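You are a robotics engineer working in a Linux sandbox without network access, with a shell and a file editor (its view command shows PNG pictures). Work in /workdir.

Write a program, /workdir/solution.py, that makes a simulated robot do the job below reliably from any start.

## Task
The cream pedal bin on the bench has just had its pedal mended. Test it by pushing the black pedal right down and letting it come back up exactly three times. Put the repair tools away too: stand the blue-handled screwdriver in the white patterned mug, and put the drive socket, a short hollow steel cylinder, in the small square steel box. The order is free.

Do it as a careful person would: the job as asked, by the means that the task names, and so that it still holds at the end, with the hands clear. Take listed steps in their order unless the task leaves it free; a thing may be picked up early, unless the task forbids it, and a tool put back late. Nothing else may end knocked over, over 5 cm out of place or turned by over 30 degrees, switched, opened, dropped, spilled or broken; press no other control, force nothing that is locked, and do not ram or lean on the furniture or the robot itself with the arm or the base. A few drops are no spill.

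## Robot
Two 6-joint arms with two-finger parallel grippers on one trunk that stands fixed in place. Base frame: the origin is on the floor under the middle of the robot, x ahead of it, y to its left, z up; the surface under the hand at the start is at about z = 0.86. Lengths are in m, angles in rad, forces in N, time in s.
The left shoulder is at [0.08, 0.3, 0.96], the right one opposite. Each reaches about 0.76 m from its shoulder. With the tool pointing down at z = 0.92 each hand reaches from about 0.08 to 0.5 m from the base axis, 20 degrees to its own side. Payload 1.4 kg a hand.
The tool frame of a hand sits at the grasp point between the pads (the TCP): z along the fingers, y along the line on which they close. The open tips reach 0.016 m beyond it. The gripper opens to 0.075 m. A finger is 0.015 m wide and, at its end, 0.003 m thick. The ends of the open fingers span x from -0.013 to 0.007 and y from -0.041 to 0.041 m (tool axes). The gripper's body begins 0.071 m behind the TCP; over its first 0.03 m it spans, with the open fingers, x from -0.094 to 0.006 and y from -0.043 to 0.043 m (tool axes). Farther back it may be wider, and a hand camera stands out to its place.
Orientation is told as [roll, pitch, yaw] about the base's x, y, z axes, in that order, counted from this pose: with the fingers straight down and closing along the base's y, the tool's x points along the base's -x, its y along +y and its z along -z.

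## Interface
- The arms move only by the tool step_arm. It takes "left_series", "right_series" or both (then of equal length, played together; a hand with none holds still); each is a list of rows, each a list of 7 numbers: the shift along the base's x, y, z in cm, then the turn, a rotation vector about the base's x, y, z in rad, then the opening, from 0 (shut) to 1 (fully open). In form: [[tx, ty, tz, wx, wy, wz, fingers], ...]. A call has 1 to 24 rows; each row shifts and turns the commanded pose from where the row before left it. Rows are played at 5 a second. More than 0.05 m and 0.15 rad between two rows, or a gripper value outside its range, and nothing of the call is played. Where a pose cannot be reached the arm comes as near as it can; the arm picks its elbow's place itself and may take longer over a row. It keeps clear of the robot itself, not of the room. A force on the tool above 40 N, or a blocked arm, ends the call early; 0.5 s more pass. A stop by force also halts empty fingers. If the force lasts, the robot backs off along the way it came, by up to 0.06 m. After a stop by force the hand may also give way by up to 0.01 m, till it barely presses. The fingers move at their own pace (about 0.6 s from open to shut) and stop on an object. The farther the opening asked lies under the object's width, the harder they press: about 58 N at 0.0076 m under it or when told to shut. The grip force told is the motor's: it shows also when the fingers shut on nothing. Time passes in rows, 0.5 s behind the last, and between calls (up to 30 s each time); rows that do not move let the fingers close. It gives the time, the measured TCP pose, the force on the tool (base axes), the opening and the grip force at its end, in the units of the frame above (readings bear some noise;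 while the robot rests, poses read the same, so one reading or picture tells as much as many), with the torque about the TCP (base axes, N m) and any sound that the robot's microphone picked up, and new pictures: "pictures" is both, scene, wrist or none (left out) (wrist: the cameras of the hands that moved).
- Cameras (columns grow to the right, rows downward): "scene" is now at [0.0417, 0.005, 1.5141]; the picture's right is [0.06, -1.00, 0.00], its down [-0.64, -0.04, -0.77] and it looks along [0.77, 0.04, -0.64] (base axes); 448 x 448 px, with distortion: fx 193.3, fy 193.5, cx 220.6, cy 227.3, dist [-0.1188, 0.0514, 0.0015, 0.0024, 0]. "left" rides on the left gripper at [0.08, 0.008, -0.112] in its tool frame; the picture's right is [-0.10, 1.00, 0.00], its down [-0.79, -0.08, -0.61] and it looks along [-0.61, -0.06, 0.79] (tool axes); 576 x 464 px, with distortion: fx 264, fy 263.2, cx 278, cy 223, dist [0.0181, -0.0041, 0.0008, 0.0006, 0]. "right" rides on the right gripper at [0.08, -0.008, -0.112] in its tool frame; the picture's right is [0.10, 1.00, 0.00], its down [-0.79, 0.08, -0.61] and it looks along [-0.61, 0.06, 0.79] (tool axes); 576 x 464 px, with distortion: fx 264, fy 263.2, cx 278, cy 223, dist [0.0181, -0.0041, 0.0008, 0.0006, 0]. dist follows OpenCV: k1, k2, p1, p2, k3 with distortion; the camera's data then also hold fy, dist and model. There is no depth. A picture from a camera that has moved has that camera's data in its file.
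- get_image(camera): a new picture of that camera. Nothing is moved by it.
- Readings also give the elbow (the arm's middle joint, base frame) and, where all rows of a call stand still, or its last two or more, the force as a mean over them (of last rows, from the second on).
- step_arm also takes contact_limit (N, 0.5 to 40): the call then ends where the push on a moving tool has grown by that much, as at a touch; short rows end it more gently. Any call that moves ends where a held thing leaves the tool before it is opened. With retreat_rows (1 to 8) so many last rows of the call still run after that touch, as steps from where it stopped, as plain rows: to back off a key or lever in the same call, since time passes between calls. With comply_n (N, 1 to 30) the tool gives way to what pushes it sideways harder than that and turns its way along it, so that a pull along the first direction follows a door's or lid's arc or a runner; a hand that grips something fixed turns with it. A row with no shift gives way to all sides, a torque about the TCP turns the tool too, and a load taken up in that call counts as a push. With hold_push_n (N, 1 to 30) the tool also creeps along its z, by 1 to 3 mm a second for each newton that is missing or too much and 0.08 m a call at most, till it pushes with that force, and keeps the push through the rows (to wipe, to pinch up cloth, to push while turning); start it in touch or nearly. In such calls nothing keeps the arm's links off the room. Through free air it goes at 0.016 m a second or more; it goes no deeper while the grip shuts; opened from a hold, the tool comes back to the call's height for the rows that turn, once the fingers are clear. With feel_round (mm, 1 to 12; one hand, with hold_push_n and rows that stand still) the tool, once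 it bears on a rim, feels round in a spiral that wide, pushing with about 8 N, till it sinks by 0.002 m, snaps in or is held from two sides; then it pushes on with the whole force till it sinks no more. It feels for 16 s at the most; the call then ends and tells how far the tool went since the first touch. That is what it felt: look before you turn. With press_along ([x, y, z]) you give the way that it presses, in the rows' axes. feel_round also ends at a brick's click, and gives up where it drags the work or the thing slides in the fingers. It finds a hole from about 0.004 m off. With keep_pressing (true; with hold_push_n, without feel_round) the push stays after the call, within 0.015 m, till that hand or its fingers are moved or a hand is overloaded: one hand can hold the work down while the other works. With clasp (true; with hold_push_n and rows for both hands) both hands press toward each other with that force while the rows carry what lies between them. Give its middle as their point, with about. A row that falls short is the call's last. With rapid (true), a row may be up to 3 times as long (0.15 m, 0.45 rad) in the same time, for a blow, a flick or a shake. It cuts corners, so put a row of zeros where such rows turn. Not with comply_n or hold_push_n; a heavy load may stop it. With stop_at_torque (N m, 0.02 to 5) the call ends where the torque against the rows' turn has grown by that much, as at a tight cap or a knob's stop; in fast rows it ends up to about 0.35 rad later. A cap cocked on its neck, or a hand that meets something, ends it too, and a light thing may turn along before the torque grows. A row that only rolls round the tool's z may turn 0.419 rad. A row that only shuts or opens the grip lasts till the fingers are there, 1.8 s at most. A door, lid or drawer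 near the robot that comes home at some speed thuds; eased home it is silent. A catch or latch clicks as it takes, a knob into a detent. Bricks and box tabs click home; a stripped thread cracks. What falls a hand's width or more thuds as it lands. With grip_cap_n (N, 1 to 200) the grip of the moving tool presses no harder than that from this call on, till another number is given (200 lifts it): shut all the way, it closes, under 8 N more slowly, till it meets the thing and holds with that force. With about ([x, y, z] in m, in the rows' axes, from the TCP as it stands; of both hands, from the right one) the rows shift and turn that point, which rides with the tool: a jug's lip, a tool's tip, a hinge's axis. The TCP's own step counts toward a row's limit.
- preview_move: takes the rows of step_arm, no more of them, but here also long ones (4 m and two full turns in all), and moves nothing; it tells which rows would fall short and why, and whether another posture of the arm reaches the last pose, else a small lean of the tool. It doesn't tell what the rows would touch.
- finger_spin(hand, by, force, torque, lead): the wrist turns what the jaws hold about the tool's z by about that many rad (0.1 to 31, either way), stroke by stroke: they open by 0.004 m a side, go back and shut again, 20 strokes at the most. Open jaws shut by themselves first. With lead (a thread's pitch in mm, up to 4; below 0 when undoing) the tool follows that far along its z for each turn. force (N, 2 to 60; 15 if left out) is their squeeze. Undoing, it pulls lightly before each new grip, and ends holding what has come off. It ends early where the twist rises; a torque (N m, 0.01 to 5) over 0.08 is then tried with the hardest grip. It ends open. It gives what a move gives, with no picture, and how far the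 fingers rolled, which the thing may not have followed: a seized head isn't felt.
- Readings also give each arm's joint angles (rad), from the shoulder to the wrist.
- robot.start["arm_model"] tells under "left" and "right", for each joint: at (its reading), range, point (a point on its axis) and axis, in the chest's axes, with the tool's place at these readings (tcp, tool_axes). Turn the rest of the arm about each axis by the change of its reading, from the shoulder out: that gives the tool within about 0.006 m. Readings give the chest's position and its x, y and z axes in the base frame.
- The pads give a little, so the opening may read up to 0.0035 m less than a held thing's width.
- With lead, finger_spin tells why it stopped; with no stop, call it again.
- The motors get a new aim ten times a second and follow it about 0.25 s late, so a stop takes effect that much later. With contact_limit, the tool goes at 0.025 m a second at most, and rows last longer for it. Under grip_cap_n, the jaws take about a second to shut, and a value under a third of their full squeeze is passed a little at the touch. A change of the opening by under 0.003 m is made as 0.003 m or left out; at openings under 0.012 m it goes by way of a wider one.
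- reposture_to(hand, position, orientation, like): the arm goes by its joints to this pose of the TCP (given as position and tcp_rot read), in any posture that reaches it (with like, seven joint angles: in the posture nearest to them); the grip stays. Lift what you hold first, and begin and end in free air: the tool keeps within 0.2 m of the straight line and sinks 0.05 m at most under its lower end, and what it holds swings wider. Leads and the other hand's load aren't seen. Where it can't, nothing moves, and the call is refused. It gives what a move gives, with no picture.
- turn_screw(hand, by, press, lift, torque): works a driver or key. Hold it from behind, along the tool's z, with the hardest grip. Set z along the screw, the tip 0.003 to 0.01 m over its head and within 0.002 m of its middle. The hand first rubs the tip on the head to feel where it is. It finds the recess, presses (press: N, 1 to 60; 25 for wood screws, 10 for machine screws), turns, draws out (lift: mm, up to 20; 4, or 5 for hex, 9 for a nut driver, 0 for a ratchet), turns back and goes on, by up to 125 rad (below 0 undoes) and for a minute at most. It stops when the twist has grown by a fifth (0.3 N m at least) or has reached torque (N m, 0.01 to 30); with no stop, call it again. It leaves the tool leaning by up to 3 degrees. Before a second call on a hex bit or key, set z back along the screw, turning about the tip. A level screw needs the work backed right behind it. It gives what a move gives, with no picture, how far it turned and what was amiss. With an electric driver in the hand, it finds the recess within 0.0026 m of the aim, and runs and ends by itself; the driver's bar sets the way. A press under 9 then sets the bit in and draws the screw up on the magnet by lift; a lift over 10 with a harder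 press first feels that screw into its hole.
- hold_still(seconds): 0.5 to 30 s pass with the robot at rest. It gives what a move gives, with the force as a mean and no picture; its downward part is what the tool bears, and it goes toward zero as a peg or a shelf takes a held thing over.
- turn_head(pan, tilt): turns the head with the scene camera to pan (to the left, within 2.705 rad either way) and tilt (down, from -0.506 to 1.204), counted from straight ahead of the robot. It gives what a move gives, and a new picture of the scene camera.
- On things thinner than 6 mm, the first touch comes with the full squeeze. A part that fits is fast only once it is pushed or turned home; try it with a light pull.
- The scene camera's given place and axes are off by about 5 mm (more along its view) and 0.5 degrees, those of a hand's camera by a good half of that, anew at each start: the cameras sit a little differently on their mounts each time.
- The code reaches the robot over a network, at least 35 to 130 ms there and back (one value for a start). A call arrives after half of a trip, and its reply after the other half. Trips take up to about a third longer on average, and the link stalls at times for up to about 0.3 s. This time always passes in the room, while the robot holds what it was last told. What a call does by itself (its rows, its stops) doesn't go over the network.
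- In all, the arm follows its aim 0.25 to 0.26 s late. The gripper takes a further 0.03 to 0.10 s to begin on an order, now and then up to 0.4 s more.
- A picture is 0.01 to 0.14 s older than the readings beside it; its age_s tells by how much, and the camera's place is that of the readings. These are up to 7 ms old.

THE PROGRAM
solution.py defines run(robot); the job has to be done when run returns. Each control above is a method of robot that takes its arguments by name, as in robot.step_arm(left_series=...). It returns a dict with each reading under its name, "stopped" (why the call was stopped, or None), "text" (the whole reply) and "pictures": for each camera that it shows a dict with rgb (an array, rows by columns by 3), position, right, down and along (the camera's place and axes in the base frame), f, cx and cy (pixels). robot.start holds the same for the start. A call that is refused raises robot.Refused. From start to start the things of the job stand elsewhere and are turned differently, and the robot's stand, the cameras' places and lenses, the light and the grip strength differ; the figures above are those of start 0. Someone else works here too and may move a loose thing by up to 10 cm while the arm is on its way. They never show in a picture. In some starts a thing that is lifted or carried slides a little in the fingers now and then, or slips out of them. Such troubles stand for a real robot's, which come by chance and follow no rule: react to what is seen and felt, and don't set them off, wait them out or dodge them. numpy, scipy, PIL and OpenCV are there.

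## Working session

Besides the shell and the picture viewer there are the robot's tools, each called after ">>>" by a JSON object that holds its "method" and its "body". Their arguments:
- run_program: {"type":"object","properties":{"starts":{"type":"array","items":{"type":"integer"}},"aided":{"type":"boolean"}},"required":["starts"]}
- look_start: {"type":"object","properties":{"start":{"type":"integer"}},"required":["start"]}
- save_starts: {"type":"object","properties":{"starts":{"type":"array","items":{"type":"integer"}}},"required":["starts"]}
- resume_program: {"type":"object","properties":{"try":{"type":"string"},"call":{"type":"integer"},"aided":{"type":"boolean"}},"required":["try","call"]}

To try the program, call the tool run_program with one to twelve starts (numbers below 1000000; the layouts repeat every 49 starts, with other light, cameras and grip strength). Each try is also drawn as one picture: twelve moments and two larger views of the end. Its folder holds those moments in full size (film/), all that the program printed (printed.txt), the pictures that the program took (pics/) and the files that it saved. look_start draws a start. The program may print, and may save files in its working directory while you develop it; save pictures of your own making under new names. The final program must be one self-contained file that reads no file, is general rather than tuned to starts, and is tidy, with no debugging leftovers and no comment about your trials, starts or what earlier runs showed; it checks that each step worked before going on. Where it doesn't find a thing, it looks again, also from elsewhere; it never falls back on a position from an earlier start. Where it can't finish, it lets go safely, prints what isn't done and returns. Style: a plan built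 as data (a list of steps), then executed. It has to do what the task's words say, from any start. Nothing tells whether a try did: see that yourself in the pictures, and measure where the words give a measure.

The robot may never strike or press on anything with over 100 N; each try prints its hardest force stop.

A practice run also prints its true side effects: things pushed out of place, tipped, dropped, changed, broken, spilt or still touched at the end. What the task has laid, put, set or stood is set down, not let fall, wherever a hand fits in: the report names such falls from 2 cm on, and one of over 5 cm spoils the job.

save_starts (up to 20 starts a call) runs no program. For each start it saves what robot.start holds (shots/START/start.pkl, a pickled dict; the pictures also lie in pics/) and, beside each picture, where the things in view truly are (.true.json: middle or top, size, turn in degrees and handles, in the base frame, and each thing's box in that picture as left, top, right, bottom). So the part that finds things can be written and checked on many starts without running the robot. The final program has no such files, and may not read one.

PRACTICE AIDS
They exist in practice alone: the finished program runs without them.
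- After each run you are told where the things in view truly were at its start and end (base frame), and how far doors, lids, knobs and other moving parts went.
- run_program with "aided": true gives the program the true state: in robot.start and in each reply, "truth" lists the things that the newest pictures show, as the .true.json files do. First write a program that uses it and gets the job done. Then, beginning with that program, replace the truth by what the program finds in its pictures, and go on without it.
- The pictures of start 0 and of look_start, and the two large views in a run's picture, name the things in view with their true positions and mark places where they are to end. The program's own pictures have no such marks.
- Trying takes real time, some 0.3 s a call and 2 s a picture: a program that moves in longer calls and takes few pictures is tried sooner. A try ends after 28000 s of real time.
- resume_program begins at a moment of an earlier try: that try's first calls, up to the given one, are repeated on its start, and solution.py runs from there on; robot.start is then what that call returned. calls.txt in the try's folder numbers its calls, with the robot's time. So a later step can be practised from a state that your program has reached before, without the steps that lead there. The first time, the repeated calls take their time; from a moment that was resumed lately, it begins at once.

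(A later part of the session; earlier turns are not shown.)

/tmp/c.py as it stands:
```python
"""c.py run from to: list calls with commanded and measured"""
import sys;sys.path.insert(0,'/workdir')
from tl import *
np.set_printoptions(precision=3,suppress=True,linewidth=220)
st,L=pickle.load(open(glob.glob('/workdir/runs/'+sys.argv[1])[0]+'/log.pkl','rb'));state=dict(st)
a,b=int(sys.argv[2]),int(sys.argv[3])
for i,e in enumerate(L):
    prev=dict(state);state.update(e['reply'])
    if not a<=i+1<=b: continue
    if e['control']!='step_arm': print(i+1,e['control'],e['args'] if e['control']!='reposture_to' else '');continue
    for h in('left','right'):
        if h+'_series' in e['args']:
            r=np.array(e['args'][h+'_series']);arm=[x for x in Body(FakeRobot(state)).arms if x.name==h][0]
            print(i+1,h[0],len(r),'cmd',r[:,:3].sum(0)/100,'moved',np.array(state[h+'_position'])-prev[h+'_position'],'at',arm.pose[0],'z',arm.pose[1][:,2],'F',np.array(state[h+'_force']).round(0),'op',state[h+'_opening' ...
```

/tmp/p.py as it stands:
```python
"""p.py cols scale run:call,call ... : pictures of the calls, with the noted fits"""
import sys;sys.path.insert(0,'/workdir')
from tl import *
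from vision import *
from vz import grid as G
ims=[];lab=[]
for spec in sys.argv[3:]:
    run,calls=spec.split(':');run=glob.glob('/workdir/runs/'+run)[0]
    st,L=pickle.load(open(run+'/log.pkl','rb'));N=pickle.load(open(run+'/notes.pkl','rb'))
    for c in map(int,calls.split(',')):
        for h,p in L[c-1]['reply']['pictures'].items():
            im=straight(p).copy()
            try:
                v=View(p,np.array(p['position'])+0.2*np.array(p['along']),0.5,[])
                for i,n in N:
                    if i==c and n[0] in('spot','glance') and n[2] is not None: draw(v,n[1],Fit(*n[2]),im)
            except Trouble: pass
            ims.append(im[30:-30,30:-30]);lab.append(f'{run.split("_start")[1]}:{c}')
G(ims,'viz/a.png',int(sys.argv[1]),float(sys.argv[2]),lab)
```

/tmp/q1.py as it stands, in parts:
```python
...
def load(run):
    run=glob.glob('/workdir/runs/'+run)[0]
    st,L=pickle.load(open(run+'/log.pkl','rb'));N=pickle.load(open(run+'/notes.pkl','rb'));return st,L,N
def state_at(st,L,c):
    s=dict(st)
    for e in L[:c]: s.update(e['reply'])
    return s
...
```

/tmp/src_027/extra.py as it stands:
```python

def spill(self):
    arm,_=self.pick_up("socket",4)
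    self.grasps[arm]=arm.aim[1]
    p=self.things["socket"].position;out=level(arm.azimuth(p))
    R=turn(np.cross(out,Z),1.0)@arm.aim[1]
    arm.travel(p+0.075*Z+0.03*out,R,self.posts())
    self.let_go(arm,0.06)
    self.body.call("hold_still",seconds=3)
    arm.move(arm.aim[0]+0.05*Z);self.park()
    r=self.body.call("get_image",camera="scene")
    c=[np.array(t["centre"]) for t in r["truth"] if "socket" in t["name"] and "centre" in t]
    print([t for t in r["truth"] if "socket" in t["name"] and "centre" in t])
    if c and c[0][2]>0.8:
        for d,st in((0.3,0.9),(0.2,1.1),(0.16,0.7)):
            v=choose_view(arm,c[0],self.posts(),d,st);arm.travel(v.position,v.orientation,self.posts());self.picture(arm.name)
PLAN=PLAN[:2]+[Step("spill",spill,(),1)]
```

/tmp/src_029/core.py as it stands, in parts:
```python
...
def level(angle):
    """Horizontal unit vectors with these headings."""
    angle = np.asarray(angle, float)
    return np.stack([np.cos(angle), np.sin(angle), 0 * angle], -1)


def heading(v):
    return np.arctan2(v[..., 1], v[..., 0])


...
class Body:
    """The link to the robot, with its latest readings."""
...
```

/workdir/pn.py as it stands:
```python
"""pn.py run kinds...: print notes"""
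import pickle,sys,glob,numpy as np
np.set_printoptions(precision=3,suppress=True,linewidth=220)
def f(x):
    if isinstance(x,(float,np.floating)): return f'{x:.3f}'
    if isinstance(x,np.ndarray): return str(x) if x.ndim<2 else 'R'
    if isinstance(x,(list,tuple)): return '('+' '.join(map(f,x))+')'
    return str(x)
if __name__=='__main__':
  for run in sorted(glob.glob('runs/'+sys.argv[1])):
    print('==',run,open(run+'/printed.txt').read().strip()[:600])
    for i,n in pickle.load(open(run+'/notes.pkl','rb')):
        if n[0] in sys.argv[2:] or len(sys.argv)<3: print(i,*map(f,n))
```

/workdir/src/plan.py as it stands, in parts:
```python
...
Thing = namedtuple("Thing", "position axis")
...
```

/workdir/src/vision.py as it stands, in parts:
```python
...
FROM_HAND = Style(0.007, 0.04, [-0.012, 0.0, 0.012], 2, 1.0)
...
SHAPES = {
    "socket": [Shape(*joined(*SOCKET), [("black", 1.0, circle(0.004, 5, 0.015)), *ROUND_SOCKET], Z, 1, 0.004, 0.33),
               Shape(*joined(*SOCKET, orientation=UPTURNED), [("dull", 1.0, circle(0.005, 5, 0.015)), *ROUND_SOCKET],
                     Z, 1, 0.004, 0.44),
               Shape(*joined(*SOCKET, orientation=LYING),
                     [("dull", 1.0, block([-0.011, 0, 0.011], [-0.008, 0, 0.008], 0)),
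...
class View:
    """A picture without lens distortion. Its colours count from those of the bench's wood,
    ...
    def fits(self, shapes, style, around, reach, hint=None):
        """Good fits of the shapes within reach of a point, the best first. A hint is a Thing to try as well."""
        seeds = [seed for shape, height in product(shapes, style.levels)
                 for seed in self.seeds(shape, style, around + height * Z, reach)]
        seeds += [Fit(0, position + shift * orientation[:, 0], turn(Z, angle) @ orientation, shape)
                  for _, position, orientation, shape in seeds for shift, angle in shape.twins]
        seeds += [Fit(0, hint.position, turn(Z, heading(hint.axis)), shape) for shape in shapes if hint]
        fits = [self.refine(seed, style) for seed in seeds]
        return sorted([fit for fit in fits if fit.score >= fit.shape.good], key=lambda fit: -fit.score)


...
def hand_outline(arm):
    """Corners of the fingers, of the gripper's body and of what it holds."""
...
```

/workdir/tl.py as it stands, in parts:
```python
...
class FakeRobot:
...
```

View /workdir/viz/a.png

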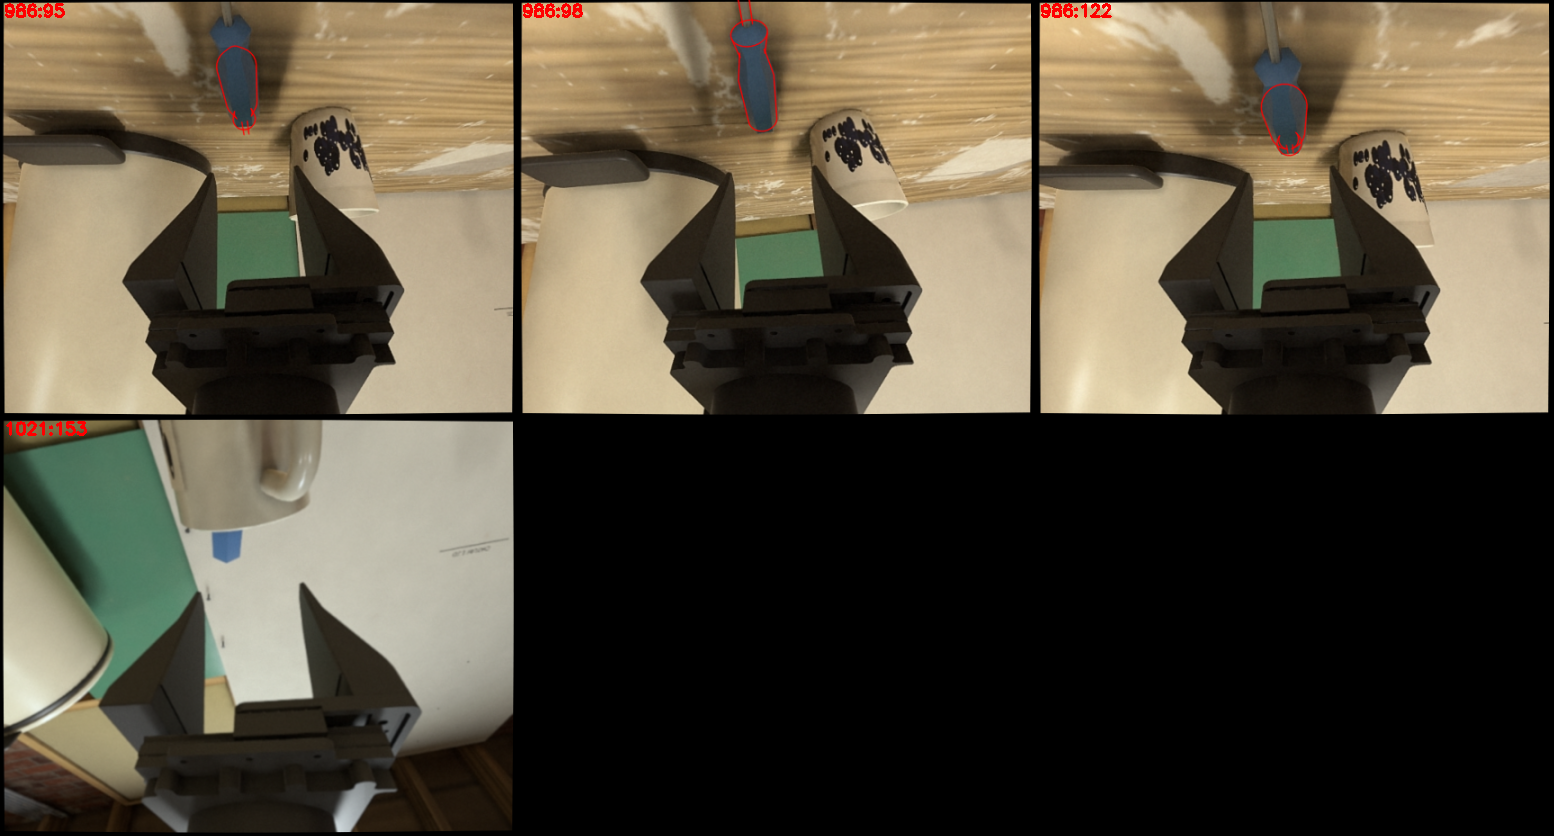

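```bash
cd /workdir && export OMP_NUM_THREADS=1 OPENBLAS_NUM_THREADS=1 && cat > sub.py <<'EOF'
def sub(f,a,b):
    s=open('/workdir/src/'+f).read();assert s.count(a)==1,(f,a,s.count(a));open('/workdir/src/'+f,'w').write(s.replace(a,b))
EOF
python - <<'EOF'
from sub import sub
sub('vision.py','''        """Good fits of the shapes within reach of a point, the best first. A hint is a Thing to try as well."""
''','''        """Good fits of the shapes within reach of a point, the best first. A hint is a Thing to try as well;
        fits that point the opposite way count less."""
        def merit(fit):
            return fit.score * (0.65 if hint and hint.axis @ fit.orientation @ fit.shape.axis < -0.7 else 1.0)

''')
sub('vision.py','''key=lambda fit: -fit.score)''','''key=merit, reverse=True)''')
EOF
cat > /tmp/q3.py <<'EOF'
import sys;sys.path.insert(0,'/tmp')
from q1 import *
st,L,N=load('030_start986')
hint=Thing(np.array([0.564,0.068,0.8725]),level(-2.98))
for c in (95,98,101,111,120,122):
    h,p=next(iter(L[c-1]['reply']['pictures'].items()))
    arm=[a for a in Body(FakeRobot(state_at(st,L,c))).arms if a.name==h][0]
    v=View(p,hint.position,0.1,hand_outline(arm))
    print(c,[(round(f.score,2),f.position,round(heading(f.orientation[:,0]),2)) for f in v.fits(SHAPES['screwdriver'],FROM_HAND,hint.position,0.13,hint)[:3]])
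EOF
python /tmp/q3.py | sed 's/np.float64//g;s/array//g'; python pn.py '030_start992' glance spot | grep mug;  python pn.py '030_start1021' glance spot | grep box
```

```text
95 [((0.42), ([0.553, 0.063, 0.874]), (-3.0)), ((0.42), ([0.553, 0.064, 0.874]), (-3.0)), ((0.41), ([0.555, 0.063, 0.872]), (-3.0))]
98 [((0.43), ([0.554, 0.064, 0.872]), (-3.02)), ((0.43), ([0.554, 0.064, 0.871]), (-3.01)), ((0.43), ([0.554, 0.064, 0.872]), (-3.01))]
101 [((0.4), ([0.562, 0.067, 0.862]), (-2.98)), ((0.4), ([0.56 , 0.067, 0.864]), (-2.98)), ((0.39), ([0.563, 0.065, 0.861]), (-3.02))]
111 [((0.39), ([0.553, 0.063, 0.874]), (-3.0)), ((0.39), ([0.554, 0.064, 0.873]), (-3.0)), ((0.39), ([0.552, 0.063, 0.875]), (-3.0))]
120 [((0.43), ([0.555, 0.063, 0.873]), (-3.01)), ((0.43), ([0.555, 0.063, 0.874]), (-3.01)), ((0.43), ([0.557, 0.063, 0.871]), (-3.0))]
122 [((0.41), ([0.559, 0.065, 0.867]), (-2.99)), ((0.41), ([0.558, 0.066, 0.867]), (-2.98)), ((0.31), ([0.654, 0.099, 0.844]), (1.69))]
3 glance mug (0.172 [0.606 0.431 0.86 ] R 0)
4 glance mug (0.175 [0.606 0.431 0.86 ] R 0)
24 glance mug (0.170 [0.606 0.431 0.86 ] R 0)
40 glance mug (0.185 [0.606 0.431 0.86 ] R 0)
59 glance mug None
76 glance mug None
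94 glance mug None
96 glance mug None
98 glance mug None
102 glance mug (0.195 [0.601 0.434 0.86 ] R 0)
103 glance mug (0.186 [0.603 0.433 0.86 ] R 0)
119 spot mug (0.468 [0.603 0.422 0.858] R 0)
121 spot mug (0.497 [0.603 0.423 0.854] R 0)
3 glance box (0.356 [ 0.69  -0.377  0.86 ] R 0)
4 glance box (0.351 [ 0.69  -0.377  0.86 ] R 0)
26 spot box (0.364 [ 0.684 -0.378  0.872] R 0)
28 spot box (0.258 [ 0.682 -0.378  0.872] R 0)
41 spot box (0.371 [ 0.687 -0.381  0.873] R 0)
42 glance box None
60 glance box (0.191 [ 0.689 -0.376  0.86 ] R 0)
76 glance box (0.306 [ 0.691 -0.376  0.86 ] R 0)
93 glance box (0.217 [ 0.692 -0.377  0.86 ] R 0)
114 glance box (0.285 [ 0.691 -0.376  0.86 ] R 0)
129 glance box (0.273 [ 0.691 -0.376  0.86 ] R 0)
```

```bash
cd /workdir && python build.py dev
```

```text
1322 lines
```

>>> {"method": "run_program", "body": {"starts": [981,983,984,989,990,991,994,995,997,998,1000,1001]}}

```text
start 981: the program ran to its end; ended at 171 s after 126 calls; force stops 0; side effects: none; picture: runs/031_start981/film.png
truly, at the start (base frame, m): pedal middle [0.64, -0.05, 0.899], turned to -0.0 degrees (shut 0.0, open 6.0); 70 mm blue screwdriver middle [0.405, 0.162, 0.873], turned -134.0 degrees; site mug top [0.694, 0.135, 0.866], turned 5.0 degrees; 19 mm drive socket middle [0.465, -0.283, 0.875], turned 54.0 degrees; steel back box top [0.625, -0.297, 0.863], turned -166.0 degrees; steel back box middle [0.625, -0.297, 0.872], turned -166.0 degrees; stud finder middle [0.41, 0.57, 0.874], turned -80.0 degrees; voltage pen middle [0.701, -0.388, 0.87], turned 85.0 degrees; patterned mug middle [0.713, 0.136, 0.913], turned 5.0 degrees
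truly, at the end (base frame, m): pedal middle [0.64, -0.05, 0.899], turned to -0.0 degrees (shut 0.0, open 6.0); 70 mm blue screwdriver middle [0.677, 0.15, 0.95], turned -60.0 degrees; site mug top [0.694, 0.135, 0.866], turned 4.0 degrees; 19 mm drive socket middle [0.627, -0.302, 0.879], turned 54.0 degrees; steel back box top [0.625, -0.297, 0.863], turned -166.0 degrees; stud finder middle [0.41, 0.57, 0.874], turned -80.0 degrees; line laser middle [0.53, 0.87, 0.97], turned -90.0 degrees
truly, parts that move: pedal turns from 0 (shut) to 6 (open) degrees: -0 at the start, -0 to 6.5 on the way, -0 at the end; voltage pen switch turns from 0 (shut) to 40 (open) degrees: -0 at the start, -0 to -0 on the way, -0 at the end; pedal bin lid turns from 0 (shut) to 94 (open) degrees: -0 at the start, -0 to 26.9 on the way, -0 at the end; wall screw slides from 0 (shut) to 20 (open) mm: 0 at the start, 0 to 0 on the way, 0 at the end; stud finder switch turns from 0 (shut) to 40 (open) degrees: -0 at the start, -0 to -0 on the way, -0 at the end
All done.

start 983: the program ran to its end; ended at 181 s after 128 calls; force stops 0; side effects: none; picture: runs/031_start983/film.png
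truly, at the start (base frame, m): pedal middle [0.6, 0.071, 0.899], turned to -0.0 degrees (shut 0.0, open 6.0); 70 mm blue screwdriver middle [0.459, 0.23, 0.873], turned 127.0 degrees; 19 mm drive socket middle [0.481, -0.124, 0.875], turned 79.0 degrees; steel back box top [0.486, -0.214, 0.863], turned -176.0 degrees; steel back box middle [0.486, -0.214, 0.872], turned -176.0 degrees; patterned mug middle [0.557, 0.424, 0.913], turned 77.0 degrees; voltage pen middle [0.661, -0.267, 0.87], turned 85.0 degrees; stud finder middle [0.51, 0.57, 0.874], turned -80.0 degrees; pedal bin middle [0.75, 0.071, 1.032], turned -90.0 degrees
truly, at the end (base frame, m): pedal middle [0.6, 0.071, 0.899], turned to -0.0 degrees (shut 0.0, open 6.0); 70 mm blue screwdriver middle [0.566, 0.405, 0.943], turned 170.0 degrees; 19 mm drive socket middle [0.491, -0.213, 0.879], turned 47.0 degrees; steel back box top [0.486, -0.214, 0.863], turned -176.0 degrees; stud finder middle [0.51, 0.57, 0.874], turned -80.0 degrees; extractor nozzle middle [0.451, 0.877, 0.889], turned 1.0 degrees; patterned mug middle [0.557, 0.424, 0.913], turned 77.0 degrees
truly, parts that move: pedal turns from 0 (shut) to 6 (open) degrees: -0 at the start, -0 to 6.5 on the way, -0 at the end; pedal bin lid turns from 0 (shut) to 94 (open) degrees: -0 at the start, -0 to 30.5 on the way, -0 at the end; voltage pen switch turns from 0 (shut) to 40 (open) degrees: -0 at the start, -0 to -0 on the way, -0 at the end; stud finder switch turns from 0 (shut) to 40 (open) degrees: -0 at the start, -0 to -0 on the way, -0 at the end; laser switch turns from 0 (shut) to 40 (open) degrees: -0 at the start, -0 to -0 on the way, -0 at the end; laser stand crank turns from 0 (shut) to 1080 (open) degrees: -0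 at the start, -0 to -0 on the way, -0 at the end
All done.

start 984: the program ran to its end; ended at 207 s after 157 calls; force stops 0; side effects: none; picture: runs/031_start984/film.png
truly, at the start (base frame, m): pedal middle [0.6, -0.068, 0.899], turned to -0.0 degrees (shut 0.0, open 6.0); 70 mm blue screwdriver middle [0.449, 0.048, 0.873], turned -66.0 degrees; site mug top [0.753, 0.189, 0.866], turned 162.0 degrees; 19 mm drive socket middle [0.524, -0.113, 0.875], turned 37.0 degrees; steel back box middle [0.535, -0.407, 0.872], turned -102.0 degrees; stud finder middle [0.51, 0.52, 0.874], turned -80.0 degrees; voltage pen middle [0.661, -0.406, 0.87], turned 85.0 degrees; voltage pen switch middle [0.656, -0.459, 0.884], turned to -0.0 degrees (shut 0.0, open 40.0); patterned mug middle [0.735, 0.195, 0.913], turned 162.0 degrees; pedal bin middle [0.75, -0.068, 1.032], turned -90.0 degrees
truly, at the end (base frame, m): pedal middle [0.6, -0.068, 0.899], turned to -0.0 degrees (shut 0.0, open 6.0); 70 mm blue screwdriver middle [0.754, 0.191, 0.951], turned 79.0 degrees; site mug top [0.753, 0.189, 0.866], turned 162.0 degrees; 19 mm drive socket middle [0.539, -0.397, 0.879], turned -15.0 degrees; steel back box top [0.537, -0.403, 0.863], turned -103.0 degrees; stud finder middle [0.51, 0.52, 0.874], turned -80.0 degrees; extractor nozzle middle [0.451, 0.827, 0.889], turned 1.0 degrees; steel back box middle [0.537, -0.403, 0.872], turned -103.0 degrees
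truly, parts that move: pedal turns from 0 (shut) to 6 (open) degrees: -0 at the start, -0 to 6.5 on the way, -0 at the end; voltage pen switch turns from 0 (shut) to 40 (open) degrees: -0 at the start, -0 to -0 on the way, -0 at the end; pedal bin lid turns from 0 (shut) to 94 (open) degrees: -0 at the start, -0 to 17.2 on the way, -0 at the end; wall screw slides from 0 (shut) to 20 (open) mm: 0 at the start, 0 to 0 on the way, 0 at the end
All done.

start 989: the program ran to its end; ended at 174 s after 126 calls; force stops 0; side effects: none; picture: runs/031_start989/film.png
truly, at the start (base frame, m): pedal middle [0.6, -0.042, 0.899], turned to -0.0 degrees (shut 0.0, open 6.0); 70 mm blue screwdriver middle [0.422, 0.263, 0.873], turned 105.0 degrees; site mug top [0.638, 0.29, 0.866], turned -20.0 degrees; 19 mm drive socket middle [0.422, -0.104, 0.875], turned 17.0 degrees; steel back box top [0.539, -0.221, 0.863], turned -135.0 degrees; steel back box middle [0.539, -0.221, 0.872], turned -135.0 degrees; voltage pen middle [0.661, -0.38, 0.87], turned 85.0 degrees; patterned mug middle [0.656, 0.284, 0.913], turned -20.0 degrees; pedal bin middle [0.75, -0.042, 1.032], turned -90.0 degrees
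truly, at the end (base frame, m): pedal middle [0.6, -0.042, 0.899], turned to -0.0 degrees (shut 0.0, open 6.0); 70 mm blue screwdriver middle [0.625, 0.29, 0.943], turned 20.0 degrees; 19 mm drive socket middle [0.538, -0.22, 0.879], turned -4.0 degrees; steel back box top [0.539, -0.221, 0.863], turned -135.0 degrees; stud finder middle [0.51, 0.62, 0.874], turned -80.0 degrees; extractor nozzle middle [0.451, 0.927, 0.889], turned 1.0 degrees
truly, parts that move: pedal turns from 0 (shut) to 6 (open) degrees: -0 at the start, -0 to 6.5 on the way, -0 at the end; pedal bin lid turns from 0 (shut) to 94 (open) degrees: -0 at the start, -0 to 26.7 on the way, -0 at the end; stud finder switch turns from 0 (shut) to 40 (open) degrees: -0 at the start, -0 to -0 on the way, -0 at the end; voltage pen switch turns from 0 (shut) to 40 (open) degrees: -0 at the start, -0 to -0 on the way, -0 at the end; wall screw slides from 0 (shut) to 20 (open) mm: 0 at the start, 0 to 0 on the way, 0 at the end
All done.

start 990: the program ran to its end; ended at 178 s after 134 calls; force stops 0; side effects: none; picture: runs/031_start990/film.png
truly, at the start (base frame, m): pedal middle [0.6, -0.001, 0.899], turned to -0.0 degrees (shut 0.0, open 6.0); 70 mm blue screwdriver middle [0.55, 0.13, 0.873], turned 61.0 degrees; 19 mm drive socket middle [0.545, -0.041, 0.875], turned -116.0 degrees; steel back box top [0.595, -0.248, 0.863], turned -179.0 degrees; patterned mug middle [0.539, 0.313, 0.913], turned -128.0 degrees; steel back box middle [0.595, -0.248, 0.872], turned -179.0 degrees; voltage pen middle [0.661, -0.339, 0.87], turned 85.0 degrees; stud finder middle [0.51, 0.57, 0.874], turned -80.0 degrees
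truly, at the end (base frame, m): pedal middle [0.6, -0.001, 0.899], turned to -0.0 degrees (shut 0.0, open 6.0); 70 mm blue screwdriver middle [0.562, 0.335, 0.943], turned -127.0 degrees; 19 mm drive socket middle [0.598, -0.25, 0.879], turned -123.0 degrees; steel back box top [0.595, -0.248, 0.863], turned -179.0 degrees; stud finder middle [0.51, 0.57, 0.874], turned -80.0 degrees; extractor nozzle middle [0.451, 0.877, 0.889], turned 1.0 degrees; patterned mug middle [0.538, 0.313, 0.913], turned -128.0 degrees
truly, parts that move: pedal turns from 0 (shut) to 6 (open) degrees: -0 at the start, -0 to 6.5 on the way, -0 at the end; pedal bin lid turns from 0 (shut) to 94 (open) degrees: -0 at the start, -0 to 18.8 on the way, -0 at the end; voltage pen switch turns from 0 (shut) to 40 (open) degrees: -0 at the start, -0 to -0 on the way, -0 at the end; stud finder switch turns from 0 (shut) to 40 (open) degrees: -0 at the start, -0 to -0 on the way, -0 at the end
All done.

start 991: the program ran to its end; ended at 206 s after 158 calls; force stops 0; side effects: none; picture: runs/031_start991/film.png
truly, at the start (base frame, m): pedal middle [0.6, 0.014, 0.899], turned to -0.0 degrees (shut 0.0, open 6.0); 70 mm blue screwdriver middle [0.457, 0.154, 0.873], turned -11.0 degrees; site mug top [0.716, 0.327, 0.866], turned -58.0 degrees; 19 mm drive socket middle [0.434, -0.036, 0.875], turned -180.0 degrees; steel back box top [0.462, -0.159, 0.863], turned -101.0 degrees; steel back box middle [0.462, -0.159, 0.872], turned -101.0 degrees; voltage pen middle [0.661, -0.324, 0.87], turned 85.0 degrees; stud finder middle [0.51, 0.57, 0.874], turned -80.0 degrees; patterned mug middle [0.726, 0.311, 0.913], turned -58.0 degrees
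truly, at the end (base frame, m): pedal middle [0.6, 0.014, 0.899], turned to -0.0 degrees (shut 0.0, open 6.0); 70 mm blue screwdriver middle [0.73, 0.322, 0.944], turned 123.0 degrees; site mug top [0.716, 0.327, 0.866], turned -58.0 degrees; 19 mm drive socket middle [0.468, -0.163, 0.879], turned 175.0 degrees; steel back box top [0.463, -0.16, 0.863], turned -101.0 degrees; stud finder middle [0.51, 0.57, 0.874], turned -80.0 degrees; extractor nozzle middle [0.451, 0.877, 0.889], turned 1.0 degrees
truly, parts that move: pedal turns from 0 (shut) to 6 (open) degrees: -0 at the start, -0 to 6.5 on the way, -0 at the end; pedal bin lid turns from 0 (shut) to 94 (open) degrees: -0 at the start, -0 to 33.6 on the way, -0 at the end; stud finder switch turns from 0 (shut) to 40 (open) degrees: -0 at the start, -0 to -0 on the way, -0 at the end; wall screw slides from 0 (shut) to 20 (open) mm: 0 at the start, 0 to 0 on the way, 0 at the end
All done.

start 994: the program ran to its end; ended at 221 s after 167 calls; force stops 0; side effects: none; picture: runs/031_start994/film.png
truly, at the start (base frame, m): pedal middle [0.6, -0.137, 0.899], turned to -0.0 degrees (shut 0.0, open 6.0); 70 mm blue screwdriver middle [0.459, 0.032, 0.873], turned 55.0 degrees; site mug top [0.671, 0.104, 0.866], turned 131.0 degrees; 19 mm drive socket middle [0.524, -0.203, 0.875], turned -49.0 degrees; steel back box top [0.516, -0.462, 0.863], turned -155.0 degrees; steel back box middle [0.516, -0.462, 0.872], turned -155.0 degrees; stud finder middle [0.51, 0.57, 0.874], turned -80.0 degrees; voltage pen middle [0.661, -0.475, 0.87], turned 85.0 degrees; patterned mug middle [0.659, 0.118, 0.913], turned 131.0 degrees; voltage pen switch middle [0.656, -0.528, 0.884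], turned to -0.0 degrees (shut 0.0, open 40.0); pedal bin middle [0.75, -0.137, 1.032], turned -90.0 degrees
truly, at the end (base frame, m): pedal middle [0.6, -0.137, 0.899], turned to -0.0 degrees (shut 0.0, open 6.0); 70 mm blue screwdriver middle [0.659, 0.101, 0.942], turned 7.0 degrees; site mug top [0.671, 0.104, 0.866], turned 131.0 degrees; 19 mm drive socket middle [0.521, -0.469, 0.879], turned -86.0 degrees; steel back box top [0.517, -0.465, 0.863], turned -157.0 degrees; steel back box middle [0.517, -0.465, 0.872], turned -157.0 degrees; voltage pen switch middle [0.656, -0.528, 0.884], turned to -0.0 degrees (shut 0.0, open 40.0)
truly, parts that move: pedal turns from 0 (shut) to 6 (open) degrees: -0 at the start, -0 to 6.5 on the way, -0 at the end; voltage pen switch turns from 0 (shut) to 40 (open) degrees: -0 at the start, -0 to -0 on the way, -0 at the end; pedal bin lid turns from 0 (shut) to 94 (open) degrees: -0 at the start, -0 to 17 on the way, -0 at the end; wall screw slides from 0 (shut) to 20 (open) mm: 0 at the start, 0 to 0 on the way, 0 at the end
put the socket in the box: the right hand is stopped 0.016 m too high
All done.

start 995: the program ran to its end; ended at 368 s after 210 calls; force stops 0; side effects: none; picture: runs/031_start995/film.png
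truly, at the start (base frame, m): pedal middle [0.65, -0.081, 0.899], turned to -0.0 degrees (shut 0.0, open 6.0); 70 mm blue screwdriver middle [0.558, 0.104, 0.873], turned 16.0 degrees; site mug top [0.636, 0.25, 0.866], turned 13.0 degrees; 19 mm drive socket middle [0.538, -0.078, 0.875], turned -76.0 degrees; steel back box top [0.612, -0.352, 0.863], turned 6.0 degrees; steel back box middle [0.612, -0.352, 0.872], turned 6.0 degrees; patterned mug middle [0.654, 0.254, 0.913], turned 13.0 degrees; voltage pen middle [0.711, -0.419, 0.87], turned 85.0 degrees; voltage pen switch middle [0.706, -0.472, 0.884], turned to -0.0 degrees (shut 0.0, open 40.0); stud finder middle [0.56, 0.62, 0.874], turned -80.0 degrees
truly, at the end (base frame, m): pedal middle [0.65, -0.081, 0.899], turned to -0.0 degrees (shut 0.0, open 6.0); 70 mm blue screwdriver middle [0.644, 0.26, 0.942], turned -135.0 degrees; site mug top [0.636, 0.25, 0.866], turned 13.0 degrees; 19 mm drive socket middle [0.538, -0.078, 0.875], turned -76.0 degrees; steel back box top [0.612, -0.352, 0.863], turned 6.0 degrees; stud finder middle [0.56, 0.62, 0.874], turned -80.0 degrees
truly, parts that move: pedal turns from 0 (shut) to 6 (open) degrees: -0 at the start, -0 to 6.5 on the way, -0 at the end; voltage pen switch turns from 0 (shut) to 40 (open) degrees: -0 at the start, -0 to -0 on the way, -0 at the end; pedal bin lid turns from 0 (shut) to 94 (open) degrees: -0 at the start, -0 to 16.1 on the way, -0 at the end; stud finder switch turns from 0 (shut) to 40 (open) degrees: -0 at the start, -0 to -0 on the way, -0 at the end
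put the socket in the box: the socket is not seen at any one place
put the socket in the box: the socket is not seen at any one place
put the socket in the box: the socket is not seen at any one place
put the socket in the box: the hand's camera does not see the socket
put the socket in the box: the socket is not seen at any one place
Not done: put the socket in the box

start 997: the program ran to its end; ended at 429 s after 308 calls; force stops 0; side effects: none; picture: runs/031_start997/film.png
truly, at the start (base frame, m): pedal middle [0.644, 0.15, 0.899], turned to -0.0 degrees (shut 0.0, open 6.0); 70 mm blue screwdriver middle [0.519, 0.317, 0.873], turned 169.0 degrees; site mug top [0.77, 0.364, 0.866], turned 61.0 degrees; 19 mm drive socket middle [0.567, 0.029, 0.875], turned 86.0 degrees; steel back box top [0.571, -0.13, 0.863], turned -30.0 degrees; steel back box middle [0.571, -0.13, 0.872], turned -30.0 degrees; voltage pen middle [0.705, -0.188, 0.87], turned 85.0 degrees; patterned mug middle [0.779, 0.38, 0.913], turned 61.0 degrees; pedal bin middle [0.794, 0.15, 1.032], turned -90.0 degrees
truly, at the end (base frame, m): pedal middle [0.644, 0.15, 0.899], turned to -0.0 degrees (shut 0.0, open 6.0); 70 mm blue screwdriver middle [0.369, 0.358, 0.873], turned 98.0 degrees; site mug top [0.77, 0.364, 0.866], turned 61.0 degrees; 19 mm drive socket middle [0.574, -0.128, 0.879], turned 71.0 degrees; steel back box top [0.571, -0.129, 0.863], turned -31.0 degrees; stud finder middle [0.41, 0.77, 0.874], turned -80.0 degrees
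truly, parts that move: pedal turns from 0 (shut) to 6 (open) degrees: -0 at the start, -0 to 6.5 on the way, -0 at the end; pedal bin lid turns from 0 (shut) to 94 (open) degrees: -0 at the start, -0 to 20.8 on the way, -0 at the end; voltage pen switch turns from 0 (shut) to 40 (open) degrees: -0 at the start, -0 to -0 on the way, -0 at the end; wall screw slides from 0 (shut) to 20 (open) mm: 0 at the start, 0 to 0 on the way, 0 at the end
stand the screwdriver in the mug: the left hand is stopped 0.107 m too high
stand the screwdriver in the mug: the left hand is stopped 0.107 m too high
stand the screwdriver in the mug: the left hand is stopped 0.104 m too high
stand the screwdriver in the mug: the left hand is stopped 0.103 m too high
stand the screwdriver in the mug: the left hand is stopped 0.104 m too high
Not done: stand the screwdriver in the mug

start 998: the program ran to its end; ended at 208 s after 144 calls; force stops 0; side effects: 70 mm blue screwdriver on the floor; picture: runs/031_start998/film.png
truly, at the start (base frame, m): pedal middle [0.645, 0.0, 0.899], turned to -0.0 degrees (shut 0.0, open 6.0); 70 mm blue screwdriver middle [0.497, 0.085, 0.873], turned 164.0 degrees; site mug top [0.58, 0.261, 0.866], turned 0.0 degrees; 19 mm drive socket middle [0.451, -0.211, 0.875], turned 80.0 degrees; steel back box top [0.544, -0.27, 0.863], turned -83.0 degrees; steel back box middle [0.544, -0.27, 0.872], turned -83.0 degrees; patterned mug middle [0.599, 0.261, 0.913], turned 0.0 degrees; voltage pen middle [0.706, -0.338, 0.87], turned 85.0 degrees
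truly, at the end (base frame, m): pedal middle [0.645, 0.0, 0.899], turned to -0.0 degrees (shut 0.0, open 6.0); 70 mm blue screwdriver middle [0.331, 0.004, 0.013], turned -100.0 degrees; site mug top [0.58, 0.261, 0.866], turned 0.0 degrees; 19 mm drive socket middle [0.552, -0.28, 0.879], turned 71.0 degrees; steel back box top [0.545, -0.274, 0.863], turned -83.0 degrees; stud finder switch middle [0.458, 0.62, 0.893], turned to -0.0 degrees (shut 0.0, open 40.0); stud finder middle [0.46, 0.62, 0.874], turned -80.0 degrees
truly, parts that move: pedal turns from 0 (shut) to 6 (open) degrees: -0 at the start, -0 to 6.5 on the way, -0 at the end; stud finder switch turns from 0 (shut) to 40 (open) degrees: -0 at the start, -0 to -0 on the way, -0 at the end; voltage pen switch turns from 0 (shut) to 40 (open) degrees: -0 at the start, -0 to -0 on the way, -0 at the end; pedal bin lid turns from 0 (shut) to 94 (open) degrees: -0 at the start, -0 to 38.5 on the way, -0 at the end
stand the screwdriver in the mug: the hand's camera does not see the screwdriver
stand the screwdriver in the mug: the hand's camera does not see the screwdriver
stand the screwdriver in the mug: the hand's camera does not see the screwdriver
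stand the screwdriver in the mug: the hand's camera does not see the screwdriver
stand the screwdriver in the mug: the hand's camera does not see the screwdriver
Not done: stand the screwdriver in the mug

start 1000: the program ran to its end; ended at 166 s after 128 calls; force stops 0; side effects: none; picture: runs/031_start1000/film.png
truly, at the start (base frame, m): pedal middle [0.6, 0.012, 0.899], turned to -0.0 degrees (shut 0.0, open 6.0); 70 mm blue screwdriver middle [0.451, 0.199, 0.873], turned 96.0 degrees; 19 mm drive socket middle [0.478, -0.123, 0.875], turned -51.0 degrees; steel back box top [0.58, -0.297, 0.863], turned -79.0 degrees; steel back box middle [0.58, -0.297, 0.872], turned -79.0 degrees; patterned mug middle [0.62, 0.315, 0.913], turned 125.0 degrees; voltage pen middle [0.661, -0.326, 0.87], turned 85.0 degrees; stud finder middle [0.51, 0.57, 0.874], turned -80.0 degrees
truly, at the end (base frame, m): pedal middle [0.6, 0.012, 0.899], turned to -0.0 degrees (shut 0.0, open 6.0); 70 mm blue screwdriver middle [0.643, 0.296, 0.943], turned 173.0 degrees; 19 mm drive socket middle [0.579, -0.296, 0.879], turned -95.0 degrees; steel back box top [0.579, -0.3, 0.863], turned -79.0 degrees; stud finder middle [0.51, 0.57, 0.874], turned -80.0 degrees; extractor nozzle middle [0.451, 0.877, 0.889], turned 1.0 degrees
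truly, parts that move: pedal turns from 0 (shut) to 6 (open) degrees: -0 at the start, -0 to 6.5 on the way, -0 at the end; pedal bin lid turns from 0 (shut) to 94 (open) degrees: -0 at the start, -0 to 26.6 on the way, -0 at the end; stud finder switch turns from 0 (shut) to 40 (open) degrees: -0 at the start, -0 to -0 on the way, -0 at the end; voltage pen switch turns from 0 (shut) to 40 (open) degrees: -0 at the start, -0 to -0 on the way, -0 at the end; wall screw slides from 0 (shut) to 20 (open) mm: 0 at the start, 0 to 0 on the way, 0 at the end
All done.

start 1001: the program ran to its end; ended at 173 s after 127 calls; force stops 0; side effects: none; picture: runs/031_start1001/film.png
truly, at the start (base frame, m): pedal middle [0.609, 0.05, 0.899], turned to -0.0 degrees (shut 0.0, open 6.0); 70 mm blue screwdriver middle [0.453, 0.251, 0.873], turned 48.0 degrees; site mug top [0.763, 0.344, 0.866], turned -159.0 degrees; 19 mm drive socket middle [0.549, -0.184, 0.875], turned 104.0 degrees; steel back box top [0.49, -0.285, 0.863], turned -169.0 degrees; steel back box middle [0.49, -0.285, 0.872], turned -169.0 degrees; voltage pen middle [0.67, -0.288, 0.87], turned 85.0 degrees; patterned mug middle [0.746, 0.337, 0.913], turned -159.0 degrees; pedal bin middle [0.759, 0.05, 1.032], turned -90.0 degrees
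truly, at the end (base frame, m): pedal middle [0.609, 0.05, 0.899], turned to -0.0 degrees (shut 0.0, open 6.0); 70 mm blue screwdriver middle [0.75, 0.345, 0.942], turned -21.0 degrees; site mug top [0.763, 0.344, 0.866], turned -159.0 degrees; 19 mm drive socket middle [0.489, -0.284, 0.879], turned 62.0 degrees; steel back box top [0.49, -0.285, 0.863], turned -169.0 degrees; stud finder switch middle [0.408, 0.67, 0.893], turned to -0.0 degrees (shut 0.0, open 40.0); stud finder middle [0.41, 0.67, 0.874], turned -80.0 degrees; steel back box middle [0.49, -0.285, 0.872], turned -169.0 degrees
truly, parts that move: pedal turns from 0 (shut) to 6 (open) degrees: -0 at the start, -0 to 6.5 on the way, -0 at the end; stud finder switch turns from 0 (shut) to 40 (open) degrees: -0 at the start, -0 to -0 on the way, -0 at the end; pedal bin lid turns from 0 (shut) to 94 (open) degrees: -0 at the start, -0 to 26.1 on the way, -0 at the end; voltage pen switch turns from 0 (shut) to 40 (open) degrees: -0 at the start, -0 to -0 on the way, -0 at the end; wall screw slides from 0 (shut) to 20 (open) mm: 0 at the start, 0 to 0 on the way, 0 at the end
All done.
```

```bash
cd /workdir && export OMP_NUM_THREADS=1 && python pn.py '031_start995' spot choice glance | grep -e socket | head -24; python pn.py '031_start998' spot choice glance grasp higher lower | awk '$1>88' | grep -v -e pedal -e box -e 'glance mug' | head -50
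```

```text
== runs/031_start995 put the socket in the box: the socket is not seen at any one place
put the socket in the box: the socket is not seen at any one place
put the socket in the box: the socket is not seen at any one place
put the socket in the box: the hand's camera does not see the socket
put the socket in the box: the socket is not seen at any one place
Not done: put the socket in the box
4 glance socket (0.546 [ 0.546 -0.08   0.875] R 0)
5 glance socket (0.544 [ 0.546 -0.08   0.875] R 0)
5 choice socket (0.393 right [ 0.542 -0.082  0.883] R)
7 spot socket (0.521 [ 0.571 -0.057  0.846] R 0)
8 choice socket (0.385 right [ 0.567 -0.059  0.883] R)
10 spot socket (0.542 [ 0.538 -0.074  0.876] R 0)
11 choice socket (0.386 right [ 0.534 -0.076  0.883] R)
13 spot socket (0.475 [ 0.572 -0.059  0.848] R 0)
14 choice socket (0.387 right [ 0.568 -0.061  0.883] R)
16 spot socket (0.517 [ 0.539 -0.076  0.875] R 0)
21 glance socket (0.540 [ 0.546 -0.08   0.875] R 0)
21 choice socket (0.394 right [ 0.543 -0.082  0.883] R)
23 spot socket (0.573 [ 0.575 -0.056  0.843] R 1)
24 choice socket (0.387 right [ 0.571 -0.058  0.883] R)
26 spot socket (0.527 [ 0.537 -0.075  0.877] R 0)
27 choice socket (0.387 right [ 0.533 -0.076  0.883] R)
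29 spot socket (0.540 [ 0.573 -0.058  0.847] R 1)
30 choice socket (0.387 right [ 0.569 -0.06   0.883] R)
== runs/031_start998 stand the screwdriver in the mug: the hand's camera does not see the screwdriver
stand the screwdriver in the mug: the hand's camera does not see the screwdriver
stand the screwdriver in the mug: the hand's camera does not see the screwdriver
stand the screwdriver in the mug: the hand's camera does not see the screwdriver
stand the screwdriver in the mug: the hand's camera does not see the screwdriver
Not done: stand the screwdriver in the mug
90 spot screwdriver (0.479 [0.547 0.075 0.873] R 0)
92 spot screwdriver (0.429 [0.547 0.074 0.873] R 0)
94 lower 0.006 0.002 0.009
95 lower 0.006 -0.000 0.003
96 lower 0.006 0.000 -0.003
97 lower 0.006 0.005 -0.004
98 lower 0.006 0.006 -0.004
99 higher screwdriver -0.001
99 grasp screwdriver [0.545 0.075 0.88 ] [0.546 0.073 0.877] [0.545 0.075 0.864] ([0.001 0.001 0.005] [ 0.892 -0.001 -0.451])
102 choice relay (1.758 left [0.337 0.172 0.877] R)
104 lower 0.015 0.006 0.027
105 lower 0.006 0.000 0.021
106 lower 0.006 0.000 0.015
107 lower 0.006 0.000 0.009
108 lower 0.006 -0.001 0.002
109 lower 0.006 0.002 -0.002
110 lower 0.006 0.006 -0.002
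111 lower 0.006 0.006 -0.002
115 choice screwdriver (0.893 left [0.339 0.172 0.878] R)
117 spot screwdriver None
121 choice screwdriver (0.898 left [0.339 0.172 0.878] R)
123 spot screwdriver None
127 choice screwdriver (0.898 left [0.339 0.172 0.878] R)
129 spot screwdriver None
133 choice screwdriver (0.901 left [0.339 0.172 0.878] R)
135 spot screwdriver None
139 choice screwdriver (0.898 left [0.339 0.172 0.878] R)
141 spot screwdriver None
```

```bash
cd /workdir && export OMP_NUM_THREADS=1 && python pn.py '031_start997' spot choice grasp higher lower | awk '$1>120 && $1<190' | grep -v -e pedal -e box -e 'glance mug' | head -50
```

```text
121 lower 0.006 -0.001 0.008
122 lower 0.006 0.000 0.002
123 lower 0.006 0.006 0.001
124 lower 0.006 0.006 0.001
125 higher screwdriver 0.003
125 grasp screwdriver [0.368 0.308 0.874] [0.369 0.309 0.876] [0.368 0.307 0.87 ] ([ 0.012 -0.001  0.004] [ 1.    -0.001 -0.01 ])
131 spot mug (0.563 [0.773 0.359 0.854] R 0)
133 spot mug (0.476 [0.772 0.36  0.854] R 0)
133 choice mug (0.766 left [0.759 0.36  1.011] R)
137 lower 0.030 0.016 0.107
138 lower 0.006 0.004 0.104
141 choice relay (1.475 left [0.374 0.298 0.876] R)
143 lower 0.015 0.004 0.025
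144 lower 0.006 0.001 0.021
145 lower 0.006 -0.000 0.015
146 lower 0.006 0.000 0.009
147 lower 0.006 -0.001 0.002
148 lower 0.006 0.005 0.001
149 lower 0.006 0.006 0.000
153 choice screwdriver (1.485 left [0.376 0.31  0.878] R)
155 spot screwdriver (0.639 [0.37  0.31  0.867] R 0)
157 spot screwdriver (0.573 [0.372 0.306 0.867] R 0)
159 lower 0.006 -0.000 0.008
160 lower 0.006 0.001 0.003
161 lower 0.006 0.006 0.003
162 lower 0.006 0.006 0.003
163 higher screwdriver 0.005
163 grasp screwdriver [0.373 0.296 0.873] [0.372 0.297 0.876] [0.371 0.296 0.869] ([0.012 0.    0.004] [1.    0.001 0.   ])
169 spot mug (0.563 [0.773 0.362 0.854] R 0)
171 spot mug (0.503 [0.772 0.36  0.853] R 0)
171 choice mug (0.757 left [0.759 0.361 1.01 ] R)
175 lower 0.030 0.017 0.107
176 lower 0.006 0.004 0.105
179 choice relay (1.445 left [0.374 0.322 0.876] R)
181 lower 0.014 0.003 0.024
182 lower 0.006 0.003 0.021
183 lower 0.006 -0.000 0.015
184 lower 0.006 0.001 0.010
185 lower 0.006 -0.001 0.003
186 lower 0.006 0.003 0.000
187 lower 0.006 0.006 0.000
```

```bash
cd /workdir && export OMP_NUM_THREADS=1 && python /tmp/c.py 031_start997 132 140; python /tmp/c.py 031_start998 100 117 | cut -c1-170; python /tmp/p.py 3 0.9 '031_start995:7,10' '031_start997:133' '031_start998:4,115,117'; cp viz/a.png viz/b.png; cat runs/031_start997/calls.txt | sed -n 133,139p | cut -c1-200
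```

```text
132 l 6 cmd [ 0.055 -0.022 -0.052] moved [ 0.052 -0.027 -0.042] at [0.725 0.401 1.068] z [ 0.894  0.077 -0.441] F [-8. -2. -3.] op 0.028  
133 get_image {'camera': 'left'}
134 l 14 cmd [ 0.015 -0.045  0.075] moved [ 0.023 -0.04   0.061] at [0.748 0.361 1.129] z [0.994 0.096 0.052] F [9. 1. 1.] op 0.028  
135 l 2 cmd [-0.001 -0.002 -0.005] moved [-0.002 -0.002 -0.004] at [0.747 0.358 1.125] z [0.994 0.096 0.054] F [8. 1. 0.] op 0.028  
136 get_image {'camera': 'scene'}
137 l 4 cmd [ 0.003  0.    -0.03 ] moved [-0.001 -0.001 -0.014] at [0.746 0.358 1.111] z [0.992 0.095 0.079] F [4. 1. 1.] op 0.028  
138 l 2 cmd [ 0.001  0.    -0.006] moved [-0.     0.    -0.002] at [0.746 0.358 1.109] z [0.992 0.095 0.084] F [1. 1. 2.] op 0.028  
139 l 1 cmd [-0.002 -0.     0.017] moved [-0.001 -0.    -0.004] at [0.745 0.358 1.105] z [0.994 0.094 0.057] F [-5.  1. -4.] op 0.028  
140 hold_still {'seconds': 1.5}
100 l 2 cmd [0. 0. 0.] moved [ 0.001  0.    -0.001] at [0.546 0.074 0.876] z [ 0.434 -0.133 -0.891] F [-2.  1.  3.] op 0.0281  
101 get_image {'camera': 'left'}
102 l 4 cmd [0.   0.   0.05] moved [-0.004  0.003  0.033] at [0.542 0.076 0.909] z [ 0.408 -0.122 -0.905] F [-7.  4. -3.] op 0.0281  
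103 l 8 cmd [-0.208  0.096  0.003] moved [-0.207  0.098  0.003] at [0.336 0.174 0.913] z [ 0.391 -0.152 -0.908] F [ 2. -1.  0.] op 0.0281  
104 l 4 cmd [ 0.     0.    -0.015] moved [-0.    -0.    -0.009] at [0.336 0.173 0.904] z [ 0.401 -0.156 -0.903] F [ 0. -0.  2.] op 0.0281  
105 l 2 cmd [ 0.     0.    -0.006] moved [-0.     0.    -0.006] at [0.336 0.174 0.898] z [ 0.401 -0.156 -0.903] F [-0.  1.  2.] op 0.0281  
106 l 2 cmd [ 0.     0.    -0.006] moved [ 0.001 -0.001 -0.006] at [0.336 0.173 0.892] z [ 0.403 -0.157 -0.902] F [0. 1. 1.] op 0.0281  
107 l 2 cmd [ 0.     0.    -0.006] moved [-0.    -0.    -0.006] at [0.336 0.173 0.886] z [ 0.401 -0.156 -0.903] F [-0. -0.  1.] op 0.0281  
108 l 2 cmd [ 0.     0.    -0.006] moved [-0.001  0.    -0.007] at [0.335 0.173 0.879] z [ 0.401 -0.156 -0.903] F [ 0. -0.  1.] op 0.0281  
109 l 2 cmd [ 0.     0.    -0.006] moved [ 0.003 -0.001 -0.004] at [0.338 0.172 0.875] z [ 0.411 -0.161 -0.897] F [-1. -0.  2.] op 0.0281  
110 l 2 cmd [ 0.     0.    -0.006] moved [ 0.001 -0.001 -0.   ] at [0.339 0.172 0.875] z [ 0.416 -0.162 -0.895] F [-1.  1.  7.] op 0.0281  
111 l 2 cmd [ 0.     0.    -0.006] moved [ 0.  0. -0.] at [0.339 0.172 0.875] z [ 0.416 -0.162 -0.895] F [-2.  1. 13.] op 0.0281  
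112 l 1 cmd [0.    0.    0.008] moved [-0.  0.  0.] at [0.339 0.172 0.875] z [ 0.415 -0.162 -0.895] F [-1.  1.  5.] op 0.0281  
113 l 2 cmd [0. 0. 0.] moved [-0.002 -0.005  0.001] at [0.338 0.166 0.876] z [ 0.414 -0.18  -0.892] F [-2. -2.  5.] op 0.05  thud, thud
114 l 5 cmd [-0.019  0.007  0.088] moved [-0.022  0.012  0.075] at [0.316 0.178 0.951] z [ 0.397 -0.16  -0.904] F [ 0.  1. -3.] op 0.05  
115 get_image {'camera': 'scene'}
116 l 5 cmd [ 0.021 -0.007  0.011] moved [ 0.021 -0.006  0.016] at [0.337 0.172 0.967] z [ 0.001  0.004 -1.   ] F [-6.  2. -4.] op 0.05  
117 get_image {'camera': 'left'}
133 179.9 s get_image
134 183.7 s step_arm
135 184.8 s step_arm
136 184.9 s get_image
137 186.3 s step_arm
138 187.3 s step_arm
139 188.2 s step_arm
```

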